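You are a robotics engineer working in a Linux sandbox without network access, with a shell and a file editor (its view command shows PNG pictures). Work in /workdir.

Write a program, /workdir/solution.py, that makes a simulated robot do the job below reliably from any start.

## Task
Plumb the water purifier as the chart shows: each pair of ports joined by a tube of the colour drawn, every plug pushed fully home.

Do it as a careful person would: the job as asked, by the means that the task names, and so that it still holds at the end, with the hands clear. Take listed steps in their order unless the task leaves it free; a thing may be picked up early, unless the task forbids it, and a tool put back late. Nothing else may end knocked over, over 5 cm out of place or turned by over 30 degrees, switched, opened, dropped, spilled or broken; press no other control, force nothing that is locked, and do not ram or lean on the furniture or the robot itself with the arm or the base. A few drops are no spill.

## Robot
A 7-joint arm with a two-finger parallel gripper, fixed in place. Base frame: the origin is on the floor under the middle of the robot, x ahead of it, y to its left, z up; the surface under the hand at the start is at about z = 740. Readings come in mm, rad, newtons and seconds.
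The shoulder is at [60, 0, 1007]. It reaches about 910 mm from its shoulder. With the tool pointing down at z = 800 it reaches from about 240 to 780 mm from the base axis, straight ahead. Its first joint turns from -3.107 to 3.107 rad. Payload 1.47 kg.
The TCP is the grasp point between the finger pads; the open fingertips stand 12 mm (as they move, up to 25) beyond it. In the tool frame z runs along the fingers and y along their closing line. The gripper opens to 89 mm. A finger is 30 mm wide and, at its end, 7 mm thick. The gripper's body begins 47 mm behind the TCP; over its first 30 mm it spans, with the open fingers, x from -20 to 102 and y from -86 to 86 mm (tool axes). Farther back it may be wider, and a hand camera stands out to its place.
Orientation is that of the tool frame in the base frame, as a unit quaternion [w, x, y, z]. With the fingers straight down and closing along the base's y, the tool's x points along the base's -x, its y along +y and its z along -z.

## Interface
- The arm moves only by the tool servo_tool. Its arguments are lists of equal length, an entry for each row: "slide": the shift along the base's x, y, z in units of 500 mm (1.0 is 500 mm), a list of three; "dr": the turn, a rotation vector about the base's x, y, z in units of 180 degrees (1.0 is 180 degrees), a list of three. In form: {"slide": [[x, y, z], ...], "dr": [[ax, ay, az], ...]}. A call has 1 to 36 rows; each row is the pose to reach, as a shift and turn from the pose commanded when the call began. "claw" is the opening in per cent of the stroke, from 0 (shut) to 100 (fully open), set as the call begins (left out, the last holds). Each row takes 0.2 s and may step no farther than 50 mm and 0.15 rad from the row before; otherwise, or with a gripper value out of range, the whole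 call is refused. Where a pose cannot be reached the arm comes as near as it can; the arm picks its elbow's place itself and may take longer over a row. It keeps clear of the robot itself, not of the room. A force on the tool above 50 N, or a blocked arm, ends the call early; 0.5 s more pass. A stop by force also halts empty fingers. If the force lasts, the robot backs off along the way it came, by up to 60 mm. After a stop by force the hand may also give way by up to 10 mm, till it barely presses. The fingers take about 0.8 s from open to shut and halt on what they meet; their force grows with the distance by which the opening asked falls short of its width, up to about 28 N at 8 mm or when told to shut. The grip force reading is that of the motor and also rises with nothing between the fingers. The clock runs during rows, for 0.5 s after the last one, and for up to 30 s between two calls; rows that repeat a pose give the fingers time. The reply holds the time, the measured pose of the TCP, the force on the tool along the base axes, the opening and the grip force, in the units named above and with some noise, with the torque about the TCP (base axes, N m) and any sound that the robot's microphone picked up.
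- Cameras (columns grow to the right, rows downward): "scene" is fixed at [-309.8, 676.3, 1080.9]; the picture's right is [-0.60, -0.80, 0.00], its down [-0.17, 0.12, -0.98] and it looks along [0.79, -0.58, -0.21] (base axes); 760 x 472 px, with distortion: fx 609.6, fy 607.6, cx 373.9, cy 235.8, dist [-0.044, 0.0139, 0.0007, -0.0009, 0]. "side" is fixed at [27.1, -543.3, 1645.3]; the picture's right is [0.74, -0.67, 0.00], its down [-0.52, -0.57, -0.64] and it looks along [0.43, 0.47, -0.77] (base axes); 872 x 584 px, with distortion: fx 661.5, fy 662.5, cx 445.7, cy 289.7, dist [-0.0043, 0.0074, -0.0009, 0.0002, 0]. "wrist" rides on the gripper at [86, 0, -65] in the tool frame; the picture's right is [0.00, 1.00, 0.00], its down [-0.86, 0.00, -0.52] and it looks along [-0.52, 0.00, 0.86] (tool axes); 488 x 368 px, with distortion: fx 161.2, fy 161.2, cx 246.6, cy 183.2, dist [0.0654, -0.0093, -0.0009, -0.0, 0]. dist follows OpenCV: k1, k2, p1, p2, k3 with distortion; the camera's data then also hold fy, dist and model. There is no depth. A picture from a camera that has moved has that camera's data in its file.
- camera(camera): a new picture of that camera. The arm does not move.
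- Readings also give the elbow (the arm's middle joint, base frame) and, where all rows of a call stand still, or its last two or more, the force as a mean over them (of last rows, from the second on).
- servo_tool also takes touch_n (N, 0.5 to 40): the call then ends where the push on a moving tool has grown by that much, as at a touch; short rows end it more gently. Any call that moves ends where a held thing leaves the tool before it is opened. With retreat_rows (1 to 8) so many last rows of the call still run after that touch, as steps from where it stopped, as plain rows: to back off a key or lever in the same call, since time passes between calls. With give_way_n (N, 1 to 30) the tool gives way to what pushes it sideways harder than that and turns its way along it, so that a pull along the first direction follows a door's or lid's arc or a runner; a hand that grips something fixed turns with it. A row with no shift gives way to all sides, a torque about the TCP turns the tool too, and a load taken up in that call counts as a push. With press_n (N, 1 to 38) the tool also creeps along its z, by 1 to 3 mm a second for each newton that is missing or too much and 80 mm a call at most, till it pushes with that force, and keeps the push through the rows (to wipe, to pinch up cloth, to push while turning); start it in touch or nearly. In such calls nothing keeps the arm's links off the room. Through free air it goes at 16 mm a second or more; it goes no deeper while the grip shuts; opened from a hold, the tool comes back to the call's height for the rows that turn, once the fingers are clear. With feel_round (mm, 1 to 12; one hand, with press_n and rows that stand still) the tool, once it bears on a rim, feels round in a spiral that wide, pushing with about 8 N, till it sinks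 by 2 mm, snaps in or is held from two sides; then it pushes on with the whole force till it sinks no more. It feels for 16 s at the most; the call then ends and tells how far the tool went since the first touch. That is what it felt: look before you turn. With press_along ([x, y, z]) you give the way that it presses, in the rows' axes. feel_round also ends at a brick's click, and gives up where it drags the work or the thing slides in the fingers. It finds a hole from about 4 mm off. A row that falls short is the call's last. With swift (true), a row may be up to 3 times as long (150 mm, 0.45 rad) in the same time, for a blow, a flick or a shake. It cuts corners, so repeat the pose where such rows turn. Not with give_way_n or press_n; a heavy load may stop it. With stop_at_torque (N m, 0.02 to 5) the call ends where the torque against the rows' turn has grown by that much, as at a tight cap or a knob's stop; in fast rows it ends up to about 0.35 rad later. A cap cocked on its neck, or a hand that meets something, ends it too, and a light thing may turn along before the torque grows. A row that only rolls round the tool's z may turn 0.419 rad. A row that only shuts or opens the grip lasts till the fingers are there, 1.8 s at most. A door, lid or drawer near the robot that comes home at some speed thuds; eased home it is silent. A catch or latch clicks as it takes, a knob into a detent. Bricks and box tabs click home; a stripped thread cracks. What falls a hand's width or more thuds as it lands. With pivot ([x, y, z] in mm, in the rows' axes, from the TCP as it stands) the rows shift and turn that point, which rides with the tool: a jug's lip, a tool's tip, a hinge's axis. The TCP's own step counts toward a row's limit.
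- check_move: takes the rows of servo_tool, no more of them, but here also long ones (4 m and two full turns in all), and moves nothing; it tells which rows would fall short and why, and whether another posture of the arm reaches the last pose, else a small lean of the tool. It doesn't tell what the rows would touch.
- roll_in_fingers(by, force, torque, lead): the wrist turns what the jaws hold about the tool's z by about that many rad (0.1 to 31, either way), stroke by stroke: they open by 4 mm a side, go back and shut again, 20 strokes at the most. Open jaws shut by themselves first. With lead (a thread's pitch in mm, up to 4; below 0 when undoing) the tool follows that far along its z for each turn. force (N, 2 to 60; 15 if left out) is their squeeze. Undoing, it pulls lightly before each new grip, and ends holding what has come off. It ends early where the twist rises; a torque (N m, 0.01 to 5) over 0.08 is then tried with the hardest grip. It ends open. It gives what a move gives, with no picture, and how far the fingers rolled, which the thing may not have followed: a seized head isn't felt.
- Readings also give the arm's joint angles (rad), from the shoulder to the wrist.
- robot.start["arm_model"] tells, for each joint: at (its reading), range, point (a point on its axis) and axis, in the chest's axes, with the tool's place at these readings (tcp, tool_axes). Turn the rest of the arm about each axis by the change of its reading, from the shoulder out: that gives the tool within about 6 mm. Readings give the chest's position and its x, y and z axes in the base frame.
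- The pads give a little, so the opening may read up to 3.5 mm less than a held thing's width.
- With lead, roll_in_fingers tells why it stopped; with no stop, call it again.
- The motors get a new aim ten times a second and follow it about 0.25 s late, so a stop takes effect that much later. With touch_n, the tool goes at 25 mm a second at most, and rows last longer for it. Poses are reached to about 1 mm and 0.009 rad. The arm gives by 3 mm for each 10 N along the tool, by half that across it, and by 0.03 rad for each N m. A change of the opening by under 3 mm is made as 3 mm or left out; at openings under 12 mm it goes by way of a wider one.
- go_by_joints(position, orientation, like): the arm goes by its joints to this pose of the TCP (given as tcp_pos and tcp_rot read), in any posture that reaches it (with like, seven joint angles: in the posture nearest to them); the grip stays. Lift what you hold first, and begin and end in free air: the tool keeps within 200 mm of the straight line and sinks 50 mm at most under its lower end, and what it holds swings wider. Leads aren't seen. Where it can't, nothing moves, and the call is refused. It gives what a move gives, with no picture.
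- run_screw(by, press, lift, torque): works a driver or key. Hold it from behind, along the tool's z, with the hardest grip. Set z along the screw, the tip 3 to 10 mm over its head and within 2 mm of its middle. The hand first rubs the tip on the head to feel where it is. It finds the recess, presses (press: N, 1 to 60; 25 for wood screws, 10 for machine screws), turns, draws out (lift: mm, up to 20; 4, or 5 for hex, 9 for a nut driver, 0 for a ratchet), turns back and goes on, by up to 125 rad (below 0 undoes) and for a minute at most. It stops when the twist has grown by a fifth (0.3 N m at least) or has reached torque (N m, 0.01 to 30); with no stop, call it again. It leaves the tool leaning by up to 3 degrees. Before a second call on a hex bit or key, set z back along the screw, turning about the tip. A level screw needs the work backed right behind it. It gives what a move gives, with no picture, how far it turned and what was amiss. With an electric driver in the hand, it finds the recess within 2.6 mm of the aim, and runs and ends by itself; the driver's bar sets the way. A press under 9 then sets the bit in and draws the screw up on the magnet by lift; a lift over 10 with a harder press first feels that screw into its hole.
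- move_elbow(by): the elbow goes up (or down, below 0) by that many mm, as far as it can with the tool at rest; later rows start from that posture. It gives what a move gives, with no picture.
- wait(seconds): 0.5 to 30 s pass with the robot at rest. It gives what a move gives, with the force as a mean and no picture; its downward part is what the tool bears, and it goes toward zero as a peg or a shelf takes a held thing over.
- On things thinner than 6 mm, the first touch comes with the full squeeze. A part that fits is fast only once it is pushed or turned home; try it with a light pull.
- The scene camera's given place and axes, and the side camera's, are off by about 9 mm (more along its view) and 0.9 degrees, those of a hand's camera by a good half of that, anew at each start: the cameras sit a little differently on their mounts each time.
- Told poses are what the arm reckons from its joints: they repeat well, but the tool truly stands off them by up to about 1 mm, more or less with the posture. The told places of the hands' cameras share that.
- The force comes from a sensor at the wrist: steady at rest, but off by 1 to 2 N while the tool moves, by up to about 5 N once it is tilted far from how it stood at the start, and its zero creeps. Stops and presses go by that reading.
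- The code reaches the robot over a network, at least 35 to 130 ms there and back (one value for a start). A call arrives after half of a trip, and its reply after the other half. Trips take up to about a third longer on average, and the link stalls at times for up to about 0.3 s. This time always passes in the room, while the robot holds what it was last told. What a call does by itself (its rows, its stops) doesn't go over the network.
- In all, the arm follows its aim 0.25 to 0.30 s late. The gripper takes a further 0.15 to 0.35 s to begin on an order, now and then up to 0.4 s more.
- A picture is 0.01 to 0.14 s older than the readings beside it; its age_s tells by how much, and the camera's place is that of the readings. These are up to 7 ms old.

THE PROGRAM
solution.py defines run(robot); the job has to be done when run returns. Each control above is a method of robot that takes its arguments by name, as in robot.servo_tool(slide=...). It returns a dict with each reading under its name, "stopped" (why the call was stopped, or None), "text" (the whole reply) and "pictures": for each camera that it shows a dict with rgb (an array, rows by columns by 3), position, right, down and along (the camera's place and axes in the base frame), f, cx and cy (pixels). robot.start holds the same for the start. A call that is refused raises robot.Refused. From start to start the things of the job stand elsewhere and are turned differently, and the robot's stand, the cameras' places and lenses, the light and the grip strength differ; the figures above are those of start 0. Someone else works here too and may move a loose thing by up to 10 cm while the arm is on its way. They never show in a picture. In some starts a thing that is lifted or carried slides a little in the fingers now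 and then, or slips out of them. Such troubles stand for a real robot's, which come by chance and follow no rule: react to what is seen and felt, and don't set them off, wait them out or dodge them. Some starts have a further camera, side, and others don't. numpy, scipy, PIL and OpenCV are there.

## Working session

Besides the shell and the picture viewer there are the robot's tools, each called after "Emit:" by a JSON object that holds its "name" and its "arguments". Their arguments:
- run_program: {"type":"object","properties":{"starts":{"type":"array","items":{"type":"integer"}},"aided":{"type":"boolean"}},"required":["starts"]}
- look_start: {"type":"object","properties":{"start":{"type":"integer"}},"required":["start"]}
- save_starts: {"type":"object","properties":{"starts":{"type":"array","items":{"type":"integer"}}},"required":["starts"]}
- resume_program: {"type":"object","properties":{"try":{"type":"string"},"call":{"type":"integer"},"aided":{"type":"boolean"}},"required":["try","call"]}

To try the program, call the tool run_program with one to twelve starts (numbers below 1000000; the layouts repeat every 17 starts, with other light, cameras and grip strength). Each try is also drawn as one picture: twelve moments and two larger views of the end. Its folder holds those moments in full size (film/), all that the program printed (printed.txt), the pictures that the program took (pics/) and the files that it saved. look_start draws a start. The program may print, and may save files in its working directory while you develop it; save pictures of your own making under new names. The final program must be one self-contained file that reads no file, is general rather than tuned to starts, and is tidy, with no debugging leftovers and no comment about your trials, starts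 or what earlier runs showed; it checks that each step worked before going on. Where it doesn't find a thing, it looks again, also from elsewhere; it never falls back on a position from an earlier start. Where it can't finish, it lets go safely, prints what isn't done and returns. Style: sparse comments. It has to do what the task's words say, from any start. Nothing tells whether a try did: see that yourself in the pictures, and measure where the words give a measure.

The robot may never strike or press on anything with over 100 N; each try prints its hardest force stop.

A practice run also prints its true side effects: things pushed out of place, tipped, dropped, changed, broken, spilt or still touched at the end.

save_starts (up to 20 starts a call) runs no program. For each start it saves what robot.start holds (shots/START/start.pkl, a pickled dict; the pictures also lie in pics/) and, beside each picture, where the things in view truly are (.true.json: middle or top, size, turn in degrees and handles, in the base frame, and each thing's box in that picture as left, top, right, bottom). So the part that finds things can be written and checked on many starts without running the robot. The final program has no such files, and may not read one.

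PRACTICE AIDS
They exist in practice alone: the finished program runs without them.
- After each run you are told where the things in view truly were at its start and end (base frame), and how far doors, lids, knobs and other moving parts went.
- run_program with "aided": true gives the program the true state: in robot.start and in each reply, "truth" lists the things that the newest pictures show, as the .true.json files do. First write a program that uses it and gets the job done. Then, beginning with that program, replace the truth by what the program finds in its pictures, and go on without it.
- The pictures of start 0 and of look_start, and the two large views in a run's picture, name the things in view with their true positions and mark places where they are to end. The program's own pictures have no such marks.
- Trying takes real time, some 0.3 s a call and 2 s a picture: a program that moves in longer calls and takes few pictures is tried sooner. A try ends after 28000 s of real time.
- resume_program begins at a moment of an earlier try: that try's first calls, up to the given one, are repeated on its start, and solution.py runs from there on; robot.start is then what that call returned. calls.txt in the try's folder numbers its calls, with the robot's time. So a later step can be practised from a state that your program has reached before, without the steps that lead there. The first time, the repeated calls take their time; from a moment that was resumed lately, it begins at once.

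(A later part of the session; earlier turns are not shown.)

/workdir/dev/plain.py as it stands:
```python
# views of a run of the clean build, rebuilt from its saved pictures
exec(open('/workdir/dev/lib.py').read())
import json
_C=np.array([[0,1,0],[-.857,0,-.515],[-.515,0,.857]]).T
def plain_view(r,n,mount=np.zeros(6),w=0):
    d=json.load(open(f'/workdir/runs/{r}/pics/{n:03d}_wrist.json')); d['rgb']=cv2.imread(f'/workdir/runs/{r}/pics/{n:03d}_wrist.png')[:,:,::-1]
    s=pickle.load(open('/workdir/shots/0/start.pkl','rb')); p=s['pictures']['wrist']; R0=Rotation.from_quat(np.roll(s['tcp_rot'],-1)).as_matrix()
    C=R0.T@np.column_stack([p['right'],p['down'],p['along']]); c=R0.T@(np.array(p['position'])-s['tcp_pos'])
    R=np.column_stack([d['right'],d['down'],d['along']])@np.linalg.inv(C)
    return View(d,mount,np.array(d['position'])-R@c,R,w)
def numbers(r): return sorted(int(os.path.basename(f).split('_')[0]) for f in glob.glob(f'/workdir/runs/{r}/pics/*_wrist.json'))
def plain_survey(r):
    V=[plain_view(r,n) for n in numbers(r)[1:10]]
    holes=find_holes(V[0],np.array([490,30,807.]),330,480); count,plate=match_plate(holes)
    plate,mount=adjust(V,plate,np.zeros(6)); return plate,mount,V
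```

```bash
cd /workdir; cat src/c_tubes.py
```

```text
COLOURS = ("red", "white", "blue", "black")
STEM, SLEEVE, TUBE = 15.0, 26.0, 208.0
SLEEVE_RADIUS, TUBE_RADIUS = 7.0, 3.2


class Palette:
    """Tells the tubes' colours from the table's, whatever the exposure and the light."""

    def __init__(self, views, ports):
        places = np.array(list(ports.values()))
        rings = (places[:, None] + 7.2 * level(np.arange(12) * 30 * DEG)).reshape(-1, 3)
        around = Grid(places.mean(0) - UP * POST_HEIGHT, 110, 360, 10).points
        around = around[np.abs(around[..., 1] - places[:, 1].mean()) > 250]
        whites, tables = [], []
        for view in views:
            ring, table = (view.sample(view.rgb, p)[view.sample(view.clear, p) > 0.9] for p in (rings, around))
            if len(ring) > 40 and len(table) > 100:
                white = np.median(ring, 0)
                whites.append(white / white[1])
                tables.append(np.median(table, 0) / white)
        self.white, self.table = np.median(whites, 0), np.median(tables, 0)

    def maps(self, view, blur):
        """How much each pixel is like each tube colour, a plug's grey stem and the bare table."""
        def bareness(rgb):
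            tint = np.log((rgb + 0.02) / (self.table + 0.02))
            return ramp(np.hypot(tint[..., 0] - tint[..., 1], tint[..., 2] - tint[..., 1]), 0.17, 0.07)

        rgb = cv2.GaussianBlur(view.rgb, (0, 0), 0.5) / (200 * self.white).astype(np.float32)
        bare = (bareness(rgb) > 0.3) & (view.clear > 0)
        if bare.sum() > 2000:
            rgb = rgb * (self.table / np.median(rgb[bare], 0))
        table = bareness(rgb) * view.clear
        light = rgb[..., 1] / self.table[1]
        weight = table * np.minimum(light, 1) ** 4
        light = (cv2.blur(weight * light, (27, 27)) + 0.01) / (cv2.blur(weight, (27, 27)) + 0.01)
        r, g, b = np.moveaxis(rgb / light[..., None], -1, 0)
        red_of_table, _, blue_of_table = self.table / self.table[1]
        red = ramp((r - red_of_table * g) / (r + 0.1), 0.1, 0.5)
        blue = ramp((b - r) / (b + 0.1), 0.06, 0.5)
        grey = ramp((b + 0.01) / (g + 0.01), blue_of_table + 0.06, 0.97) * ramp(red + blue, 0.5, 0.1)
        white = grey * ramp(g, 0.4, 0.75)
        black = ramp(np.maximum(r, b), 0.68, 0.36) * (0.7 + 0.3 * grey) * ramp(red + blue, 0.8, 0.3)
        stem = grey * ramp(g, 0.25, 0.42)
        return [cv2.GaussianBlur((m * view.clear).astype(np.float32), (0, 0), blur)
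                for m in (red, white, blue, black, stem, table)]


STEM_MAP, TABLE_MAP = 4, 5
# Stations along a plug, from the sleeve's middle toward the tip: place, offset, map, weight.
PLUG_PATTERN = np.array(
    [(u, v, 0, 1 / 25) for u in (-11, -6, 0, 6, 11) for v in (-5.5, -3, 0, 3, 5.5)]
    + [(u, v, 0, -0.5 / 10) for u in (-10, -5, 0, 5, 10) for v in (-9.5, 9.5)]
    + [(u, v, 0, -0.5 / 12) for u in (-19, -15.5, 15.5) for v in (-6.5, 6.5)] * 2
    + [(u, v, 0, 0.25 / 6) for u in (-17, -23, -29) for v in (-1.2, 1.2)]
    + [(u, v, 0, -0.25 / 6) for u in (-24, -29, -34) for v in (-6.5, 6.5)]
    + [(u, v, 1, 0.35 / 8) for u in (16, 19, 22, 25.5) for v in (-1.5, 1.5)]
    + [(u, v, 1, -0.2 / 6) for u in (18, 22, 26) for v in (-6, 6)]
    + [(u, v, 1, -0.15 / 4) for u in (31, 35) for v in (-1.5, 1.5)])


def across(view, points, tangents):
    return unit(np.cross(tangents, points - view.place) + 1e-9)


def plug_match(view, colour, centres, stems):
    """How well plugs with these sleeve middles and stem directions match the view; 1.6 at best."""
    u, v, kind, weight = PLUG_PATTERN.T
    slant = np.abs((unit(centres - view.place) * stems).sum(-1, keepdims=True))
    rim = np.interp(u, (-13, 13, 28), (-1, 1, 0.45)) * np.sqrt(np.maximum(SLEEVE_RADIUS ** 2 - v * v, 0))
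    along = u + rim * np.minimum(slant / np.sqrt(1.001 - slant ** 2), 1.5)
    points = (centres[..., None, :] + along[..., None] * stems[..., None, :]
              + v[:, None] * across(view, centres, stems)[..., None, :])
    values = view.sample(np.dstack([view.maps[colour], view.maps[STEM_MAP]]), points)
    return np.where(kind > 0, values[..., 1], values[..., 0]) @ weight


def tube_match(view, colour, points):
    """How much of a ridge of the colour the view shows at each point of these curves."""
    side = across(view, points, np.gradient(points, axis=-2))
    left, middle, right = (view.sample(view.maps[colour], points + v * side) for v in (-7, 0, 7))
    return middle - 0.3 * (left + right) - 0.4 * np.minimum(left, right)


def best_of(score, guess, spread, rounds=7, count=160):
    """Cross-entropy search: narrows a cloud of guesses onto the best score."""
    random = np.random.default_rng(0)
    best, cloud = np.array(guess, float), guess + spread * random.normal(size=(count, len(guess)))
    for _ in range(rounds):
        cloud[0] = best
        values = score(cloud)
        elite = cloud[np.argsort(-values)[:count // 8]]
        best, top = elite[0], values.max()
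        mix = random.normal(size=(count, len(elite))) / np.sqrt(len(elite))
        cloud = (best + elite.mean(0)) / 2 + 1.15 * mix @ (elite - elite.mean(0))
        cloud += 0.02 * spread * random.normal(size=cloud.shape)
    return best, top


def plug_candidates(view, grid, colour, least=0.6):
    """Places and headings at which a plug may lie on the grid's level."""
    maps = view.sample(np.dstack([view.maps[colour], view.maps[STEM_MAP]]), grid.points)
    reach = int(40 / grid.pitch) + 1
    u, v, kind, weight = PLUG_PATTERN.T
    cells = np.argwhere(cv2.blur(maps[..., 0], (5, 5)) > 0.4)
    padded = np.pad(maps, ((reach, reach), (reach, reach), (0, 0)))
    score, heading = np.zeros(grid.shape), np.zeros(grid.shape)
    for angle in np.arange(36) * 10 * DEG:
        steps = (u[:, None] * level(angle) + v[:, None] * level(angle + np.pi / 2)) / grid.pitch
        i, j = (np.rint(steps[:, k]).astype(int) + cells[:, k:k + 1] + reach for k in (0, 1))
        value = padded[i, j, kind.astype(int)] @ weight
        better = value > score[tuple(cells.T)]
        score[tuple(cells[better].T)], heading[tuple(cells[better].T)] = value[better], angle
    peaks = np.argwhere((score == ndimage.maximum_filter(score, 7)) & (score > least))
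    peaks = peaks[np.argsort(-score[tuple(peaks.T)])[:10]]
    return [(grid.at(cell), heading[tuple(cell)]) for cell in peaks]


def bent(centre, headings, pitches):
    """Tubes that leave a plug at `centre`; the angles give the way of each of 21 pieces and the far plug."""
    ways = level(headings) * np.cos(pitches)[..., None] + UP * np.sin(pitches)[..., None]
    lengths = np.r_[SLEEVE / 2, np.full(20, TUBE / 20), SLEEVE / 2]
    points = centre[..., None, :] + np.cumsum(ways * lengths[:, None], -2)
    return points[..., :-1, :], points[..., -1, :], ways


def bends(knots):
    """Spreads angles given at evenly spaced knots over the pieces of a tube."""
    at = np.r_[0, (np.arange(20) + 0.5) / 20, 1] * (knots.shape[-1] - 1)
    return knots @ np.maximum(0, 1 - np.abs(at - np.arange(knots.shape[-1])[:, None]))


class Tube:
    def __init__(self, colour, curve, plugs, stems, clarity, score):
        self.colour, self.curve, self.plugs, self.stems = colour, curve, plugs, stems
        self.clarity, self.score = clarity, score
        self.covered = self.covering = 0.0
        knots = np.vstack([plugs[0] + 28 * stems[0], curve, plugs[1] + 28 * stems[1]])
        length = np.r_[0, np.cumsum(span(np.diff(knots, axis=0)))]
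        self.line = np.stack([np.interp(np.linspace(0, length[-1], 146), length, k) for k in knots.T], -1)


def trace(view, colour, centre, heading):
    """Follows a lying tube from a plug to its other end."""
    def shape(x):
        headings = bends(heading + np.pi + np.cumsum(x[:, 2:], 1))
        near = centre + np.c_[x[:, :2], np.zeros(len(x))]
        curve, far, ways = bent(near, headings, 0 * headings)
        return curve - 2 * UP, np.stack([near, far], 1), np.stack([-ways[:, 0], ways[:, -1]], 1)

    def score(x):
        curve, plugs, stems = shape(x)
        stiffness = 0.05 * (np.diff(x[:, 3:]) ** 2).sum(1) + 0.03 * (x[:, 3:] ** 2).sum(1)
        return 2 * tube_match(view, colour, curve).mean(1) + plug_match(view, colour, plugs, stems).sum(1) / 2 - stiffness

    x, value = best_of(score, np.zeros(7), np.array([1, 1, 0.12, 0.2, 0.2, 0.2, 0.2]), rounds=9, count=320)
    curve, plugs, stems = (part[0] for part in shape(x[None]))
    return Tube(colour, curve, plugs, stems, plug_match(view, colour, plugs, stems), value)


def lying_tubes(view, grid, colours, whole=True):
    """The tubes that lie on the table, whole or with one end, the clearest first."""
    found = [trace(view, colour, *place) for colour in colours for place in plug_candidates(view, grid, colour)]
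    tubes = []
    for tube in sorted(found, key=lambda t: -t.score):
        own = view.sample(view.clear, tube.curve) > 0.9
        for other in tubes:
            own &= span(tube.curve[:, None] - other.line[None]).min(1) > 6
        shown = view.sample(view.clear, tube.plugs + 10 * tube.stems) > 0.9
        if not whole:
            own[8:], shown[1] = False, False
        side = across(view, tube.curve, np.gradient(tube.curve, axis=0))
        on_table = np.max([view.sample(view.maps[TABLE_MAP], tube.curve + v * side) for v in (-14, 14)], 0)
        shares_plug = any(span(tube.plugs[:, None] - other.plugs[None]).min() < 9 for other in tubes)
        if (own.sum() >= 7 + whole and not shares_plug and shown.any() and tube.clarity[shown].min() > 0.45
                and tube.clarity.max() > 0.8 and on_table[own].mean() > 0.5
                and np.percentile(tube_match(view, tube.colour, tube.curve)[own], 25) > 0.2):
            tubes.append(tube)
    for tube, other in itertools.permutations(tubes, 2):
        apart = span(tube.line[:, None] - other.line[None]).min(1)
        if apart.min() < 3:
            mine, theirs = (view.sample(view.maps[t.colour], tube.line[apart < 3]).mean() for t in (tube, other))
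            below = 0.4 if tube.colour == other.colour else float(theirs + 0.15 * (tube.colour != 3) > mine)
            tube.covered += below
            other.covering += below
    return tubes


def lying_plug(view, colour, centre, stem):
    """Refines a lying plug's place from close by."""
    def shape(x):
        return centre + np.c_[x[:, :2], np.zeros(len(x))], level(bearing(stem) + x[:, 2])

    def score(x):
        centres, stems = shape(x)
        return plug_match(view, colour, centres, stems) - 0.001 * (x[:, :2] ** 2).sum(1) - x[:, 2] ** 2

    x, clarity = best_of(score, np.zeros(3), np.array([3, 3, 0.1]))
    return *(part[0] for part in shape(x[None])), clarity


def held_plug(view, centre, stem):
    """Where the sleeve's middle shows between the fingers; both arguments and the result are in the tool's frame."""
    def tones(along, beside):
        points = centre + along[..., None] * stem + beside[..., None] * np.array([0, 1, 0])
        return np.log(view.sample(view.rgb, view.tcp + (points + 5 * np.cross([0, 1, 0], stem)) @ view.tool.T) + 12)

    middles, (along, beside) = np.arange(-3, 3.1, 0.2), np.mgrid[-10:12:2.0, 1:18:0.5]
    middle = min(middles, key=lambda y: np.abs(tones(along, y + beside) - tones(along, y - beside)).mean())
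    along, shifts = np.arange(-36, 36.1, 0.5), np.arange(-18, 18.1, 0.5)
    slopes = ndimage.gaussian_filter1d(tones(along, middle + np.array([[-5.3], [-4.5], [4.5], [5.3]])), 1.2, 1, order=1)
    edges = np.interp(shifts + np.arange(-13, 14)[:, None], along, np.linalg.norm(slopes, axis=-1).mean(0))
    score = np.sqrt(edges[0] * edges[-1]) + 0.3 * (edges[0] + edges[-1]) - edges[3:-3].mean(0) - 1e-4 * shifts ** 2
    return centre + shifts[np.argmax(score)] * stem + [0, middle, 0]


def swung(points, about, angles):
    """Turns each row of points about the upright through `about`."""
    shape = (-1,) + (1,) * (points.ndim - 2)
    turn = np.exp(1j * angles).reshape(shape) * ((points - about)[..., 0] + 1j * (points - about)[..., 1])
    return np.stack([about[0] + turn.real, about[1] + turn.imag, points[..., 2]], -1)


def standing_tube(views, colour, port, misses=()):
    """The free plug of a tube that rises from a port; it droops, or curls if it has been bent, to any side."""
    droop = 90 * DEG - 110 * DEG * (1 - np.linspace(1, 0, 6) ** 1.8)
    curl = 90 * DEG - 175 * DEG * (1 - np.linspace(1, 0, 6) ** 1.2) - droop

    def shape(x):
        headings = x[:, :1] + bends(np.c_[np.zeros(len(x)), x[:, 2:4]])
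        pitches = bends(droop + x[:, 1:2] * curl) + bends(np.c_[np.zeros(len(x)), x[:, 4:]])
        curve, far, ways = bent(np.tile(port + UP * SLEEVE / 2, (len(x), 1)), headings, pitches)
        return curve, far, ways[:, -1]

    def score(x):
        curve, far, stem = shape(x)
        prior = (x[:, 2:] ** 2) @ [0.5, 0.3, 1, 1, 0.5] + (x[:, 6] - x[:, 5]) ** 2
        prior += 0.2 * np.abs(x[:, 1]) + 3 * (x[:, 1] - np.clip(x[:, 1], 0, 1.1)) ** 2
        prior += sum(0.4 * (np.linalg.norm(far - miss, axis=1) < 30) for miss in misses)
        return np.mean([2 * tube_match(view, colour, curve[:, 3:]).mean(1) + plug_match(view, colour, far, stem)
                        for view in views], 0) - prior

    sides, curls = np.arange(0, 360, 1.5) * DEG, np.arange(-0.15, 1.3, 0.15)
    scan = np.array([score(np.c_[sides, np.tile([c, 0, 0, 0, 0, 0], (len(sides), 1))]) for c in curls])
    peaks = np.argwhere(scan == ndimage.maximum_filter(scan, (5, 15), mode=("nearest", "wrap")))
    spread = np.array([0.08, 0.1, 0.15, 0.25, 0.1, 0.1, 0.12])
    x, value = max((best_of(score, np.r_[sides[j], curls[i], np.zeros(5)], spread, rounds=10, count=320)
                    for i, j in peaks[np.argsort(-scan[tuple(peaks.T)])[:5]]), key=lambda fit: fit[1])
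    curve, far, stem = (part[0] for part in shape(x[None]))
    return far, stem, value


def hanging_plug(views, colour, port, centre, stem):
    """Triangulates a free plug, which may swing round the port between views; gives it as last seen."""
    side = unit(np.cross(stem, centre - port + 60 * UP))
    frame = np.array([stem, side, np.cross(stem, side)])

    def shape(x):
        return centre + x[:, :3] @ frame, unit(stem + x[:, 3:5] @ frame[1:])

    def score(x):
        centres, stems = shape(x)
        total = -(x[:, :5] ** 2) @ [1e-4, 2e-5, 1e-4, 0.5, 1]
        for k, view in enumerate(views):
            drift = x[:, 5 + k] if k < len(views) - 1 else np.zeros(len(x))
            at, way = swung(centres, port, drift), swung(stems, np.zeros(3), drift)
            neck = at[:, None] - np.arange(20, 50, 7)[:, None] * way[:, None]
            total += plug_match(view, colour, at, way) + 0.4 * tube_match(view, colour, neck).mean(1) - 2 * drift ** 2
        return total / len(views)

    spread = np.r_[7, 9, 7, 0.08, 0.08, np.full(len(views) - 1, 0.04)]
    x, _ = best_of(score, 0 * spread, spread, rounds=8, count=600)
    x, clarity = best_of(score, x, spread / 4, rounds=8, count=300)
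    return *(part[0] for part in shape(x[None])), clarity
```

```bash
cd /workdir; cat src/a_core.py
```

```text
"""Plumbs the water purifier: eight tubes, each plug seated in its port and pushed home.

A pose is [x, y, z, heading, tilt]: the hand's camera lies toward `heading`, and the fingers
lean that way by `tilt`. Lengths are in mm, angles in rad.
"""
import collections
import itertools

import cv2
import numpy as np
from scipy import ndimage
from scipy.optimize import least_squares, minimize
from scipy.spatial.transform import Rotation

UP = np.array([0.0, 0.0, 1.0])
DEG = np.pi / 180
CAMERA = (88.0, 0.0, -68.0)


class Setback(Exception):
    """A step did not work; the caller looks again and retries."""


def unit(v):
    return v / np.linalg.norm(v, axis=-1, keepdims=True)


def wrap(angle):
    return (angle + np.pi) % (2 * np.pi) - np.pi


def ramp(value, low, high):
    return np.clip((value - low) / (high - low), 0, 1)


def level(angle):
    return np.stack([np.cos(angle), np.sin(angle), np.zeros_like(angle)], -1)


def bearing(v):
    return np.arctan2(v[..., 1], v[..., 0])


def span(v):
    return np.hypot(v[..., 0], v[..., 1])


def axes_of(heading, tilt):
    h, c, s = level(heading), np.cos(tilt), np.sin(tilt)
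    x, z = h * c + UP * s, h * s - UP * c
    return np.column_stack([x, np.cross(z, x), z])


def pose_with(in_tool, at, heading, tilt, near=None):
    """The pose that brings a point of the tool to `at`, unwound to the heading `near` or the wrist's middle."""
    tcp = at - axes_of(heading, tilt) @ np.asarray(in_tool, float)
    near = bearing(tcp) if near is None else near
    return np.r_[tcp, near + wrap(heading - near), tilt]


def point_of(pose, in_tool):
    return pose[:3] + np.asarray(in_tool, float) @ axes_of(*pose[3:]).T


def shifted(pose, by):
    return pose + np.r_[by, 0, 0]


def between(a, b, step=45.0, turn=0.125, about=(0, 0, 0)):
    """Poses from a (left out) to b, along which the tool's point `about` goes straight."""
    p, q = point_of(a, about), point_of(b, about)
    swing = np.linalg.norm(b[3:] - a[3:])
    way = np.linalg.norm(q - p) + swing * np.linalg.norm(about)
    count = int(max(1, np.ceil(way / step), np.ceil(swing / turn)))
    poses = []
    for u in np.arange(1, count + 1) / count:
        angles = a[3:] + (b[3:] - a[3:]) * u
        poses.append(np.r_[p + (q - p) * u - axes_of(*angles) @ np.asarray(about, float), angles])
    return poses


class Arm:
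    def __init__(self, robot):
        self.robot = robot
        self.reply = robot.start
        self.pose = np.zeros(5)
        self.pose[3] = bearing(np.array(self.reply["tcp_pos"])) - self.reply["joint angles"][6]
        self.mount, self.snaps = np.zeros(6), 0
        self.sync()

    @property
    def tcp(self):
        return np.array(self.reply["tcp_pos"], float)

    @property
    def axes(self):
        return Rotation.from_quat(np.roll(self.reply["tcp_rot"], -1)).as_matrix()

    @property
    def force(self):
        return np.array(self.reply["force"], float)

    @property
    def width(self):
        return self.reply["gripper_width"]

    def sync(self):
        """Takes the measured pose as the commanded one."""
        self.commanded = self.axes
        heading = bearing(self.commanded[:, 1]) + np.pi / 2
        heading = self.pose[3] + wrap(heading - self.pose[3])
        z = self.commanded[:, 2]
        self.pose = np.r_[self.tcp, heading, np.arctan2(z @ level(heading), -z[2])]

    def rows(self, poses):
        roll = Rotation.from_matrix(axes_of(*self.pose[3:]).T @ self.commanded).as_rotvec()
        turns = []
        for i, pose in enumerate(poses):
            left = max(0.0, 1 - 0.02 * (i + 1) / (np.linalg.norm(roll) + 1e-9))
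            turns.append(axes_of(*pose[3:]) @ Rotation.from_rotvec(roll * left).as_matrix())
        halves = [np.zeros(3)]
        for R in turns:
            short = Rotation.from_matrix(R @ self.commanded.T).as_rotvec() / np.pi
            halves.append(min(short, short - 2 * unit(short + 1e-12), key=lambda v: np.linalg.norm(v - halves[-1])))
        return turns, dict(slide=[((pose[:3] - self.pose[:3]) / 500).tolist() for pose in poses],
                           dr=[v.tolist() for v in halves[1:]])

    def follow(self, poses, **options):
        """Runs through the poses; returns why it stopped, or None."""
        poses = list(poses)
        while poses:
            poses = between(self.pose, poses[0]) + poses[1:]
            turned = [np.linalg.norm(pose[3:] - self.pose[3:]) > 2.9 for pose in poses[:36]]
            count = turned.index(True) if any(turned) else len(turned)
            part, poses = poses[:count], poses[count:]
            turns, rows = self.rows(part)
            try:
                self.reply = self.robot.servo_tool(**rows, **options)
            except self.robot.Refused as refusal:
                raise Setback(f"a move was refused: {refusal}")
            self.snaps += "snap" in self.reply["text"]
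            self.pose, self.commanded = np.array(part[-1], float), turns[-1]
            off = np.linalg.norm(self.tcp - self.pose[:3])
            twist = Rotation.from_matrix(self.axes @ self.commanded.T).magnitude()
            if self.reply["stopped"] or "press_n" in options or off > 2 or twist > 0.02:
                self.sync()
            if self.reply["stopped"]:
                return self.reply["stopped"]
        return None

    def route(self, *poses, **spacing):
        steps = []
        for a, b in zip((self.pose,) + poses, poses):
            steps += between(a, b, **spacing)
        return steps

    def move(self, *poses, **options):
        return self.follow(self.route(*poses), **options)

    def hurry(self, *poses, **options):
        steps = self.route(*poses, step=80, turn=0.25)
        return self.follow(steps + steps[-1:], swift=True, **options)

    def rest(self, rows, **options):
        return self.follow([self.pose] * rows, **options)

    def repose(self, joints):
        """Takes another posture at the same pose."""
        turn = np.roll(Rotation.from_matrix(axes_of(*self.pose[3:])).as_quat(), 1)
        try:
            self.reply = self.robot.go_by_joints(position=self.pose[:3].tolist(), orientation=turn.tolist(),
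                                                 like=joints.tolist())
        except self.robot.Refused:
            self.reply = self.robot.move_elbow(by=150)
        self.sync()

    def look(self):
        picture = self.robot.camera(camera="wrist")["pictures"]["wrist"]
        return View(picture, self.mount, self.tcp, self.axes, self.width)


class View:
    """A picture of the wrist camera; `mount` corrects the camera's told place and axes."""

    def __init__(self, picture, mount, tcp, axes, opening):
        self.rgb = np.asarray(picture["rgb"], np.float32)
        self.told_place = np.array(picture["position"], float)
        self.told_axes = np.column_stack([picture["right"], picture["down"], picture["along"]])
        self.focal = np.array([picture["f"], picture.get("fy", picture["f"])])
        self.centre = np.array([picture["cx"], picture["cy"]])
        self.dist = np.array(picture.get("dist", np.zeros(5)), float)
        self.set_mount(mount)
        self.tcp, self.tool = tcp, axes
        self.clear = self.beside_hand(tcp, axes, opening)

    def set_mount(self, mount):
        self.place = self.told_place + self.told_axes @ mount[:3]
        self.axes = self.told_axes @ Rotation.from_rotvec(mount[3:]).as_matrix()

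    def pixels(self, q):
        depth = np.maximum(q[..., 2], 1e-3)
        x, y = q[..., 0] / depth, q[..., 1] / depth
        r = np.minimum(x * x + y * y, 6)
        k1, k2, p1, p2, k3 = self.dist
        gain = 1 + r * (k1 + r * (k2 + r * k3))
        x, y = np.clip(x, -3, 3), np.clip(y, -3, 3)
        return self.centre + self.focal * np.stack([x * gain + 2 * p1 * x * y + p2 * (r + 2 * x * x),
                                                    y * gain + 2 * p2 * x * y + p1 * (r + 2 * y * y)], -1)

    def project(self, points):
        return self.pixels((points - self.place) @ self.axes)

    def beside_hand(self, tcp, axes, opening):
        """1 where the picture is not taken up by the hand itself."""
        clear = np.ones(self.rgb.shape[:2], np.uint8)
        w, back = opening / 2, 13 * (opening / 89) ** 2
        boxes = [((-20, 32), (-56, 56), (-50, -44))]
        for side in (-1, 1):
            boxes.append(((-17, 17), (side * (w - 1.5), side * (w + 10)), (-24 - back, 28 - back)))
            boxes.append(((-17, 17), (side * (w - 1.5), side * (w + 19)), (-32 - back, 12 - back)))
            boxes.append(((-10, 12), (side * w, side * (w + 54)), (-50, -24 - back)))
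        for box in boxes:
            self.blank(clear, tcp + np.array(list(itertools.product(*box))) @ axes.T)
        return clear.astype(np.float32)

    def blank(self, image, corners):
        cv2.fillConvexPoly(image, cv2.convexHull(self.project(corners).astype(np.int32)), 0)

    def sample(self, image, points):
        uv = self.project(points).astype(np.float32)
        flat = uv.reshape(-1, 2)
        padded = np.resize(flat, (-(-len(flat) // 1000), 1000, 2))
        values = cv2.remap(image, padded, None, cv2.INTER_LINEAR, borderMode=cv2.BORDER_CONSTANT)
        return values.reshape((-1,) + image.shape[2:])[:len(flat)].reshape(uv.shape[:-1] + image.shape[2:])


class Grid:
    """A level raster of the base frame: rows run along x, columns along y."""

    def __init__(self, centre, half_x, half_y, pitch):
        self.origin = np.array([centre[0] - half_x, centre[1] - half_y])
        self.pitch, self.z = pitch, centre[2]
        self.shape = (int(2 * half_x / pitch) + 1, int(2 * half_y / pitch) + 1)
        self.points = self.at(np.moveaxis(np.indices(self.shape), 0, -1))

    def at(self, cells):
        xy = self.origin + np.asarray(cells) * self.pitch
        return np.concatenate([xy, np.full(xy.shape[:-1] + (1,), self.z)], -1)

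    def read(self, image, points, outside=0.0):
        cells = (points[..., :2] - self.origin) / self.pitch
        return ndimage.map_coordinates(image, np.moveaxis(cells, -1, 0), order=1, cval=outside)
```

```bash
cd /workdir; cat src/b_ports.py src/d_room.py
```

```text
PORT_ROWS = (("SUPPLY", "PUMP IN", "PUMP OUT", "FAUCET"),
             ("SEDIMENT IN", "CARBON OUT", "MEMBRANE IN", "TASTE OUT"),
             ("SEDIMENT OUT", "CARBON IN", "MEMBRANE OUT", "TASTE IN"),
             ("DRAIN", "RESTRICTOR OUT", "WASTE", "RESTRICTOR IN"))
PORTS = sum(PORT_ROWS, ())
# Where these ports stand on the purifier's plate: ahead of its middle + 1j * to the left of it.
PORT_PATTERN = np.array([-118 + 190j, -52 + 190j, 52 + 190j, 118 + 190j,
                         -105 + 122j, -35 + 122j, 35 + 122j, 105 + 122j,
                         -105 - 122j, -35 - 122j, 35 - 122j, 105 - 122j,
                         -105 - 195j, -22 - 195j, 35 - 168j, 112 - 195j])
POST_HEIGHT = 67.0
TABLE_ABOUT = 740.0


def find_holes(view, centre, half_x, half_y):
    """Port holes at the height of `centre`: dark spots within an evenly light ring."""
    grid = Grid(centre, half_x, half_y, 0.8)
    shade = view.sample(view.rgb, grid.points).min(-1)
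    seen = ndimage.minimum_filter(view.sample(view.clear, grid.points), 21) > 0.9
    offsets = np.moveaxis(np.indices((23, 23)) - 11, 0, -1) * grid.pitch
    radius, sector = span(offsets), ((bearing(offsets) + np.pi) / (np.pi / 4)).astype(int) % 8

    def mean_over(mask):
        return cv2.filter2D(shade, -1, (mask / mask.sum()).astype(np.float32))

    ring = np.array([mean_over((radius > 6) & (radius < 8.5) & (sector == k)) for k in range(8)])
    score = (ring.min(0) - mean_over(radius < 3) - 0.5 * np.ptp(ring, axis=0)) / (ring.mean(0) + 20) * seen
    holes = []
    for i, j in np.argwhere((score == ndimage.maximum_filter(score, 25)) & (score > 0.25)):
        patch = Grid(grid.at([i, j]), 8, 8, 0.4)
        tone = view.sample(view.rgb, patch.points).min(-1)
        spot = grid.at([i, j])
        for _ in range(3):
            weight = np.clip(0.85 * ring[:, i, j].mean() - tone, 0, None) * (span(patch.points - spot) < 6)
            spot = np.tensordot(weight, patch.points, 2) / max(weight.sum(), 1e-6)
        holes.append(spot)
    return np.array(holes).reshape(-1, 3)


def hole_beside(view, port, sideways):
    """Where a port's hole shows in a view from the side, and how clearly."""
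    steps = np.arange(-4, 4.1, 0.25)
    spots = (port + steps[:, None, None] * sideways + steps[:, None] * UP).reshape(-1, 3)
    round_ = level(np.arange(12) * 30 * DEG)
    core, ring = (view.sample(view.rgb, spots[:, None] + radius * round_).min(-1) for radius in (2, 7.2))
    score = (ring.mean(1) - core.mean(1) - 0.5 * ring.std(1)) / (ring.mean(1) + 20)
    best = score > score.max() - 0.02
    return spots[best].mean(0), score.max()


def places_of(plate):
    """The ports of a plate at (x, y, height of the ports, turn)."""
    xy = plate[0] + 1j * plate[1] + np.exp(1j * plate[3]) * PORT_PATTERN
    return np.c_[xy.real, xy.imag, np.full(len(xy), plate[2])]


def match_plate(holes):
    """The plate whose ports fall on most of these holes, and on how many."""
    best = (0, None)
    for turn, hole in itertools.product(np.arange(-45, 46, 1.5) * DEG, holes):
        places = places_of([0, 0, hole[2], turn])
        shifts = hole - places
        apart = span(shifts[:, None, None] + places[:, None] - holes).min(-1)
        count = ramp(apart, 24, 6).sum(1)
        if count.max() > best[0]:
            best = (count.max(), np.r_[shifts[np.argmax(count), :2], hole[2], turn])
    return best


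def slid_plate(plate, holes, weights):
    """The plate, moved no farther than the holes call for; `weights` tell how surely each port is open."""
    def cost(x):
        places = places_of(x)
        return span(places - places_of(plate)).mean() / 60 - weights @ ramp(span(places[:, None] - holes).min(1), 7, 2)

    best = min([plate] + [np.r_[(hole - offset)[:2], plate[2], turn] for turn in plate[3] + np.arange(-20, 21) * DEG
                          for offset in places_of([0, 0, 0, turn])[weights > 0.5] for hole in holes], key=cost)
    if cost(best) > cost(plate) - 0.2:
        return plate
    apart = span(places_of(best)[:, None] - holes)
    near = apart.min(1) < 6
    return least_squares(lambda x: np.r_[(places_of(x)[near] - holes[apart.argmin(1)[near]]).ravel(),
                                         40 * (x[3] - plate[3])], best).x


def adjust(views, plate, mount):
    """Fits the camera's mount and the plate's place to the holes seen in all views."""
    for reach in (22, 8, 4):
        seen, places = [], places_of(plate)
        for view in views:
            view.set_mount(mount)
            holes = find_holes(view, plate[:3], *(np.ptp(places, axis=0)[:2] / 2 + 50))
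            if len(holes):
                apart = span(holes[:, None] - places[None])
                near = apart.min(0) < reach
                seen.append((view, np.flatnonzero(near), view.project(holes[apart.argmin(0)[near]])))

        def misses(x):
            parts = [x[:6] / [25, 25, 35, 0.05, 0.05, 0.05]]
            for view, which, pixels in seen:
                view.set_mount(x[:6])
                parts.append((view.project(places_of(x[6:])[which]) - pixels).ravel())
            return np.concatenate(parts)

        fit = least_squares(misses, np.r_[mount, plate], loss="soft_l1", f_scale=0.3,
                            x_scale=[1, 1, 1, 0.005, 0.005, 0.005, 1, 1, 1, 0.005])
        mount, plate = fit.x[:6], fit.x[6:]
    for view in views:
        view.set_mount(mount)
    if len(fit.fun) < 100 or np.median(np.abs(fit.fun)) > 0.6:
        raise Setback("the ports were not seen clearly")
    return plate, mount


def survey(arm, aside):
    """Finds the plate by its ports and calibrates the wrist camera on them."""
    holes, views = np.zeros((0, 3)), []
    for x, y in ((490, 30), (400, 30), (490, 220), (490, -180), (600, 30)):
        spot = np.array([x, y + aside, TABLE_ABOUT + POST_HEIGHT])
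        arm.hurry(pose_with(CAMERA, spot + UP * 310, 0.0, 24 * DEG), claw=0)
        views.append(arm.look())
        holes = np.vstack([holes, find_holes(views[-1], spot, 330, 480)])
        count, plate = match_plate(holes)
        if count > 10.5:
            break
    else:
        raise Setback("the purifier's ports were not found")
    for side, middle in zip((1, -1), places_of(plate).reshape(2, 8, 3).mean(1)):
        for beside, above, heading, tilt in ((-70, 185, 80, 38), (0, 200, 0, 10), (-50, 125, -80, -20), (150, 225, -90, 12)):
            arm.hurry(pose_with(CAMERA, middle + [0, side * beside + aside, above], side * heading * DEG, tilt * DEG))
            views.append(arm.look())
    plate, arm.mount = adjust(views, plate, arm.mount)
    return plate, views


def find_ports(arm):
    for aside in (0, 30):
        try:
            return survey(arm, aside)
        except Setback as setback:
            print("looking again:", setback)
    return survey(arm, -30)


def hand_points(opening):
    """Points all over the hand and the wrist, in the tool's frame."""
    def fill(*ranges):
        return list(itertools.product(*(np.linspace(*r) for r in ranges)))

    w, back = opening / 2, 13 * (opening / 89) ** 2
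    half = (fill((-15, 15, 6), (w, w + 7, 3), (12 - back, 25 - back, 3))
            + fill((-15, 15, 3), (w, w + 14, 2), (-23 - back, 10 - back, 4))
            + [(x, w + 20 + 28 * u, -25 - 20 * u) for x in (-10, 10) for u in np.linspace(0, 1, 5)])
    body = (fill((-20, 32, 4), (-53, 53, 7), (-47, -70, 2)) + fill((-60, 34, 5), (-45, 45, 5), (-85, -157, 4))
            + [(x, y, z) for y in (-15, 15) for x, z in ((98, -71), (110, -92), (89, -104), (77, -85), (55, -95))]
            + [(50 * np.cos(a), 50 * np.sin(a), z) for a in np.arange(10) * 36 * DEG for z in (-185, -220, -255, -290)])
    return np.vstack([half, np.array(half) * [1, -1, 1], body])


class Room:
    """What stands on the table, as upright prisms: the distance to each one's outline, and its top."""

    def __init__(self, plate):
        self.table = plate[2] - POST_HEIGHT
        self.grid = Grid(np.r_[550, plate[1], self.table], 450, 800, 2.0)
        self.bare = np.zeros(self.grid.shape, bool)
        self.chart, self.arches, self.margin = [], [], None

    def set_ports(self, ports):
        self.ports = ports
        places = np.array(list(ports.values()))
        self.centre = places.mean(0)
        ahead = unit(ports["TASTE OUT"] + ports["TASTE IN"] - ports["SEDIMENT IN"] - ports["SEDIMENT OUT"])
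        self.ahead, self.left = ahead, np.cross(UP, ahead)
        x, y = (self.grid.points - self.centre) @ ahead, (self.grid.points - self.centre) @ self.left
        at = dict(zip(ports, (places - self.centre) @ np.array([ahead, self.left]).T))

        def around(names, near, far, wide):
            (x0, y0), (x1, y1) = np.min([at[n] for n in names], 0), np.max([at[n] for n in names], 0)
            return (x > x0 - near) & (x < x1 + far) & (y > y0 - wide) & (y < y1 + wide)

        self.plate = around(ports, 34, 30, 31)
        parts = around(PORT_ROWS[1] + PORT_ROWS[2], 28, 32, 0) | around(("PUMP IN", "PUMP OUT"), -12, -12, 25)
        parts |= around(("RESTRICTOR OUT", "RESTRICTOR IN"), 0, 0, 10)
        for name in ports:
            parts |= around([name], 25, -8, 17) | (span(self.grid.points - ports[name]) < 11)
        self.board = [self.prism(self.plate, 9), self.prism(parts, POST_HEIGHT - 1)]
        self.cartridges = np.array([ports[name] + beside * ahead - UP * down for name in PORT_ROWS[1] + PORT_ROWS[2]
                                    for beside in (-30, 30) for down in (0, 50)])
        self.behind = x > max(p[0] for p in at.values()) + 45

    def prism(self, outline, height):
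        distance = cv2.distanceTransform((~outline).astype(np.uint8), cv2.DIST_L2, 5)
        return distance * self.grid.pitch, self.table + height

    def strokes(self, lines, radius):
        image = np.zeros(self.grid.shape, np.uint8)
        cells = [np.rint((line[:, :2] - self.grid.origin) / self.grid.pitch)[:, ::-1].astype(np.int32) for line in lines]
        distance, _ = self.prism(cv2.polylines(image, cells, False, 1) > 0, 0)
        return np.maximum(distance - radius, 0)

    def take_in(self, view):
        """Notes the bare table in a view. What hides the table behind the purifier is the leaning chart."""
        self.bare |= view.sample(view.maps[TABLE_MAP], self.grid.points) > 0.5
        disc = cv2.getStructuringElement(cv2.MORPH_ELLIPSE, (25, 25))
        table = cv2.morphologyEx(cv2.medianBlur(self.bare.astype(np.uint8), 5), cv2.MORPH_CLOSE, disc) > 0
        self.margin, _ = self.prism(~table | self.plate, 0)
        chart = self.behind & ~table
        depth = ndimage.maximum_filter1d(np.cumsum(chart, 0) * self.grid.pitch, 41, axis=1)
        self.chart = [self.prism(chart & (depth > 0.6 * (top - 55)), top) for top in (50, 100, 155, 210, 265)]

    def set_arches(self, links):
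        lines = [np.array([self.ports[name] for name in link[1:]]) for link in links]
        self.arches = [(self.strokes(lines, 8), self.centre[2] + 108)] if lines else []

    def clutter(self, tubes):
        if not tubes:
            return []
        sleeves = [np.array([p - 6 * s, p + 6 * s]) for tube in tubes for p, s in zip(tube.plugs, tube.stems)]
        return [(self.strokes([tube.line for tube in tubes], TUBE_RADIUS), self.table + 10),
                (self.strokes(sleeves, SLEEVE_RADIUS), self.table + 15)]

    def cells(self, points):
        cells = np.rint((points[..., :2] - self.grid.origin) / self.grid.pitch).astype(int)
        return tuple(np.moveaxis(np.clip(cells, 0, np.array(self.grid.shape) - 1), -1, 0))

    def gap_of(self, points, prisms):
        cells, z = self.cells(points), points[..., 2]
        return min((np.hypot(distance[cells], np.maximum(z - top, 0)).min() for distance, top in prisms), default=999.0)

    def gap(self, poses, hand, prisms=None):
        """The least distance between the hand at these poses and the prisms; by default the fixed things."""
        points = np.array([point_of(pose, hand) for pose in poses])
        return self.gap_of(points, self.board + self.chart if prisms is None else prisms)


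class Posture:
    """Foresees the joints: along a path the servo takes the least joint motion."""

    def __init__(self, start):
        model, chest = start["arm_model"], np.array(start["chest axes"], float)
        self.zero, self.limits = np.array(model["at"]), np.array(model["range"])
        self.points = np.array(model["point"]) @ chest + start["chest position"]
        self.axes = unit(np.array(model["axis"]) @ chest)
        self.tcp = np.array(model["tcp"]) @ chest + start["chest position"]
        self.tool = (np.array(model["tool_axes"]) @ chest).T
        self.skews = np.cross(np.eye(3), self.axes[:, None])
        wrist = (self.points[5] - self.tcp) @ self.tool
        self.shoulder, self.wrist_offset, self.hand_length = self.points[1], span(wrist), -wrist[2]

    def stretch(self, pose):
        """From the shoulder to the wrist's centre, which lies a little beside the tool's axis."""
        z = axes_of(*pose[3:])[:, 2]
        arm = pose[:3] - self.hand_length * z - self.shoulder
        return arm - self.wrist_offset * unit(arm - (arm @ z) * z + 1e-6)

    def tucked(self, pose, limit=612):
        """The pose, drawn in toward the shoulder as far as the arm's reach asks."""
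        arm = self.stretch(pose)
        excess = max(0, span(arm) - np.sqrt(max(limit ** 2 - arm[2] ** 2, 0)))
        return shifted(pose, -excess * level(bearing(arm)))

    def through(self, corners, **spacing):
        """A path from the first corner (left out) through the others, bowed inward where it is too far."""
        path = []
        for a, b in zip(corners, corners[1:]):
            if np.abs(a - b).max() > 1e-6:
                limit = max(612, np.linalg.norm(self.stretch(a)), np.linalg.norm(self.stretch(b)))
                knots = [a] + [self.tucked(pose, limit) for pose in between(a, b, **spacing)]
                path += sum((between(p, q, **spacing) for p, q in zip(knots, knots[1:])), [])
        return path

    def chain(self, joints):
        angles = (joints - self.zero)[:, None, None]
        turns = np.eye(3) + np.sin(angles) * self.skews + (1 - np.cos(angles)) * self.skews @ self.skews
        R, t, points, axes = np.eye(3), np.zeros(3), np.empty((7, 3)), np.empty((7, 3))
        for i in range(7):
            points[i], axes[i] = R @ self.points[i] + t, R @ self.axes[i]
            R = R @ turns[i]
            t = points[i] - R @ self.points[i]
        return R @ self.tcp + t, R @ self.tool, points, axes

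    def solve(self, joints, pose, rounds, upright=False):
        wanted = axes_of(*pose[3:])
        for _ in range(rounds):
            tcp, R, points, axes = self.chain(joints)
            E = wanted @ R.T
            error = np.r_[(pose[:3] - tcp) / 300, (E[2, 1] - E[1, 2]) / 2, (E[0, 2] - E[2, 0]) / 2, (E[1, 0] - E[0, 1]) / 2]
            if np.linalg.norm(error) < 0.002:
                break
            J = np.vstack([np.cross(axes, tcp - points).T / 300, axes.T])
            J[:, 2] *= not upright
            step = J.T @ np.linalg.solve(J @ J.T + 1e-4 * np.eye(6), error)
            joints = joints + step * min(1, 0.5 / (np.abs(step).max() + 1e-9))
        return joints, np.linalg.norm(error), points

    def upright(self, pose):
        """The joints for a pose with the elbow on top, or None."""
        guess = np.array([bearing(pose), 0, 0, 1.9, 0, 1.2, bearing(pose) - pose[3]])
        joints, error, _ = self.solve(guess, pose, 14, upright=True)
        return joints if error < 0.003 and self.slack(joints) > 0 else None

    def ease(self, pose):
        joints = self.upright(pose)
        return -1.0 if joints is None else self.slack(joints)

    def slack(self, joints, points=None):
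        points = self.chain(joints)[2] if points is None else points
        reach = np.linalg.norm(points[5] - points[1])
        return min(np.min(joints - self.limits[:, 0]) - 0.08, np.min(self.limits[:, 1] - joints) - 0.08,
                   (638 - reach) / 100)

    def along(self, joints, poses, room):
        """The least room that the joints have along a path; below 0 it cannot be followed."""
        least = 1.0
        for pose in poses:
            before = joints
            joints, error, points = self.solve(joints, pose, 8)
            forearm = points[5] + np.linspace(0, 1, 4)[:, None] * (points[3] - points[5])
            least = min(least, self.slack(joints, points), 1 - np.abs(joints - before).max(), 1 - error / 0.01,
                        (room.gap_of(forearm, room.board + room.chart) - 65) / 30, (forearm[:, 2].min() - room.table - 70) / 30)
            if least < 0:
                break
        return least
```

```bash
cd /workdir; ls runs | tail -30; ls runs/027*; head -5 runs/027*/calls.txt | cut -c1-400; cat dev/wrap.py; cat dev/dbg.py 2>/dev/null | head -80; cat dev/resume_head.py; cat tmp/body1.py; cat dev/mkresume.py
```

```text
021_start55
021_start56
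021_start60
021_start63
022_start53
022_start57
022_start61
022_start62
022_start64
022_start65
022_start66
022_start67
023_start63
023_start64
023_start65
023_start66
024_start68
024_start69
024_start71
024_start75
024_start76
024_start81
025_start102
025_start103
025_start105
025_start109
025_start110
025_start115
026_start115
027_start115
calls.txt
film
film.png
log.txt
pics
ports.pkl
printed.txt
solution.py
views.pkl
1 3.0 s servo_tool
2 4.5 s servo_tool
3 4.7 s camera
4 7.6 s servo_tool
5 7.7 s camera

def run(robot):
    import traceback
    global print
    robot = Spy(robot)
    def print(*a):
        log('PRINT', *a); builtins.print(*a)
    t0 = time.process_time()
    try:
        job = Job(robot)
        pickle.dump((job.ports, job.arm.mount), open('ports.pkl', 'wb'))
        def logged(name, tell):
            f = getattr(job, name)
            def g(*a):
                log(tell(*a), 'cpu', round(time.process_time() - t0)); return f(*a)
            setattr(job, name, g)
        logged('first_plug', lambda p: f'PLUMB {p.link} cost {p.cost:.0f} at {np.round(p.centre)} grip {p.grip[3]/DEG:.0f} heading {p.heading/DEG:.0f}')
        logged('second_plug', lambda l: f'SECOND {l}')
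        logged('push_again', lambda n: f'AGAIN {n}')
        logged('steer', lambda n, b: f'STEER {n} {b/DEG:.0f}')
        logged('lay_out', lambda t, o: f'LAYOUT {COLOURS[t.colour]} {np.round(t.plugs[:, :2]).tolist()}')
        logged('choose', lambda T: 'CHOOSE ' + ' '.join(f'{COLOURS[t.colour]}({t.covered:.1f})' for t in T))
        steps = job.steps
        job.steps = lambda: [] if len(job.home) >= 2 * LIMIT or robot.last['t'] > 1500 else steps()
        job.work()
    except Exception:
        print(traceback.format_exc())
    log('END cpu', round(time.process_time() - t0), 't', robot.last['t'])
import builtins, pickle, time
def log(*a):
    with open('log.txt','a') as f: builtins.print(*a,file=f)
STD=['t','tcp_pos','tcp_rot','force','mean force','wrist_torque','gripper_width','finger_force','joint angles','elbow',"joints allow a turn about the tool's z of",'chest position','chest axes','stops so far']
class Spy:
    def __init__(s, robot):
        s.r=robot; s.start=robot.start; s.Refused=robot.Refused; s.n=0; s.last=robot.start; s.pics=[]
        import sys; s.sys=sys
    def where(s):
        f=s.sys._getframe(2); names=[]
        while f and f.f_code.co_name!='run':
            if f.f_code.co_name not in ('follow','move','hurry','rest','look','<lambda>','call','<listcomp>'): names.append(f.f_code.co_name)
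            f=f.f_back
        return names[0] if names else ''
    def __getattr__(s, name):
        def call(**kw):
            s.n+=1; w=s.where()
            try: o=getattr(s.r,name)(**kw)
            except s.Refused as e:
                log(s.n,w,name,'REFUSED',e); raise
            if name=='camera':
                d=dict(o['pictures'][kw['camera']]); d['rgb']=np.array(d['rgb'],np.uint8)
                rec=dict(n=s.n,tag=w,pic=d,tcp=s.last['tcp_pos'],rot=s.last['tcp_rot'],w=s.last['gripper_width'],truth=o.get('truth'),t=s.last['t'])
                with open('views.pkl','ab') as f: pickle.dump(rec,f)
                log(s.n,w,'pic')
            elif name=='check_move': log(s.n,w,'check',o['text'][:300].replace('\n',' | '))
            else:
                s.last=o
                log(s.n,w,name[:5],len(kw.get('slide',[])),{k:v for k,v in kw.items() if k not in('slide','dr','press_along','swift','position','orientation','like')} or '','t',o['t'],np.round(o['tcp_pos'],1).tolist(),'F',o['force'],'w',o['gripper_width'],'q',np.round(o['joint angles'],2).tolist(),*[l[:110] for l in o['text'].split('\n') if l.split(':')[0] not in STD])
            return o
        return call

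def _traced(f):
    def g(*a, **k):
        o = f(*a, **k); log('   ', f.__name__, *[np.round(x, 2).tolist() for x in (o if isinstance(o, tuple) else [o])]); return o
    return g
for _n in ('standing_tube', 'hanging_plug', 'held_plug', 'hole_beside', 'lying_plug'): globals()[_n] = _traced(globals()[_n])
def resumed(robot):
    import zlib, base64
    j = Job.__new__(Job); j.robot, j.arm = robot, Arm(robot); j.posture = Posture(dict(robot.start, arm_model=S['model']))
    j.arm.mount = np.array(S['mount']); j.room = Room(np.array(S['plate'])); j.set_plate(np.array(S['plate']))
    j.palette = Palette.__new__(Palette); j.palette.white, j.palette.table = np.array(S['white']), np.array(S['table'])
    b = np.unpackbits(np.frombuffer(zlib.decompress(base64.b64decode(S['bare'])), np.uint8))
    j.room.bare = b[:j.room.bare.size].reshape(j.room.bare.shape) > 0
    class V:
        maps = [0] * 6
        def sample(s, m, p): return np.zeros(p.shape[:2])
    j.room.take_in(V()); j.height = j.room.centre[2] + 165
    j.todo, j.begun, j.plugged, j.home, j.misses, j.bad_headings, j.tries, j.inspected = list(LINKS), [], {}, set(), [], [], collections.Counter(), False
    pickle.dump((j.ports, j.arm.mount), open('ports.pkl', 'wb'))
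    def logged(name, tell):
        f = getattr(j, name)
        def g(*a):
            log(tell(*a)); return f(*a)
        setattr(j, name, g)
    logged('first_plug', lambda p: f'PLUMB {p.link} cost {p.cost:.0f} at {np.round(p.centre)} grip {p.grip[3]/DEG:.0f} heading {p.heading/DEG:.0f}')
    logged('second_plug', lambda l: f'SECOND {l}')
    logged('steer', lambda n, b: f'STEER {n} {b/DEG:.0f}')
    return j

def mark(j, done, begun=()):
    for k in list(done) + list(begun):
        l = LINKS[k]; j.begun.append(l)
        for n in l[1:3 if k in done else 2]: j.plugged[n] = j.inward(j.ports[n]); j.home.add(n)
    j.steps()

def run(robot):
    import traceback
    global print
    robot = Spy(robot)
    def print(*a):
        log('PRINT', *a); builtins.print(*a)
    try: body(resumed(robot))
    except Exception: print(traceback.format_exc())

def body(j):
    log("SECOND ('white','x','%s')" % NAME)
    try: j.seat(NAME, AIR_GRIP); print('seated')
    except Setback as e: print(e)
NAME='PUMP OUT'
# usage: mkresume.py RUN body.py -> tmp/wrap_resume.py
exec(open('/workdir/dev/plain.py').read())
import zlib,base64
r=sys.argv[1]; cache=f'tmp/state_{r}.pkl'
if not os.path.exists(cache):
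    plate,mount,V=plain_survey(r); ports=dict(zip(PORTS,places_of(plate))); pal=Palette(V,ports); room=Room(plate); room.set_ports(ports)
    for n in numbers(r)[10:]:
        v=plain_view(r,n,mount,89)
        if abs(v.place[2]-1058)<4 and v.axes[2,2]<-.9: V.append(v)
    for v in V: v.maps=pal.maps(v,.3); room.take_in(v)
    s=pickle.load(open('shots/0/start.pkl','rb'))
    pickle.dump(dict(plate=plate.tolist(),mount=mount.tolist(),white=pal.white.tolist(),table=pal.table.tolist(),model=s['arm_model'],bare=base64.b64encode(zlib.compress(np.packbits(room.bare).tobytes())).decode()),open(cache,'wb'))
S=pickle.load(open(cache,'rb'))
open('tmp/wrap_resume.py','w').write('S=%r\n'%S+open('dev/resume_head.py').read()+open(sys.argv[2]).read())
```

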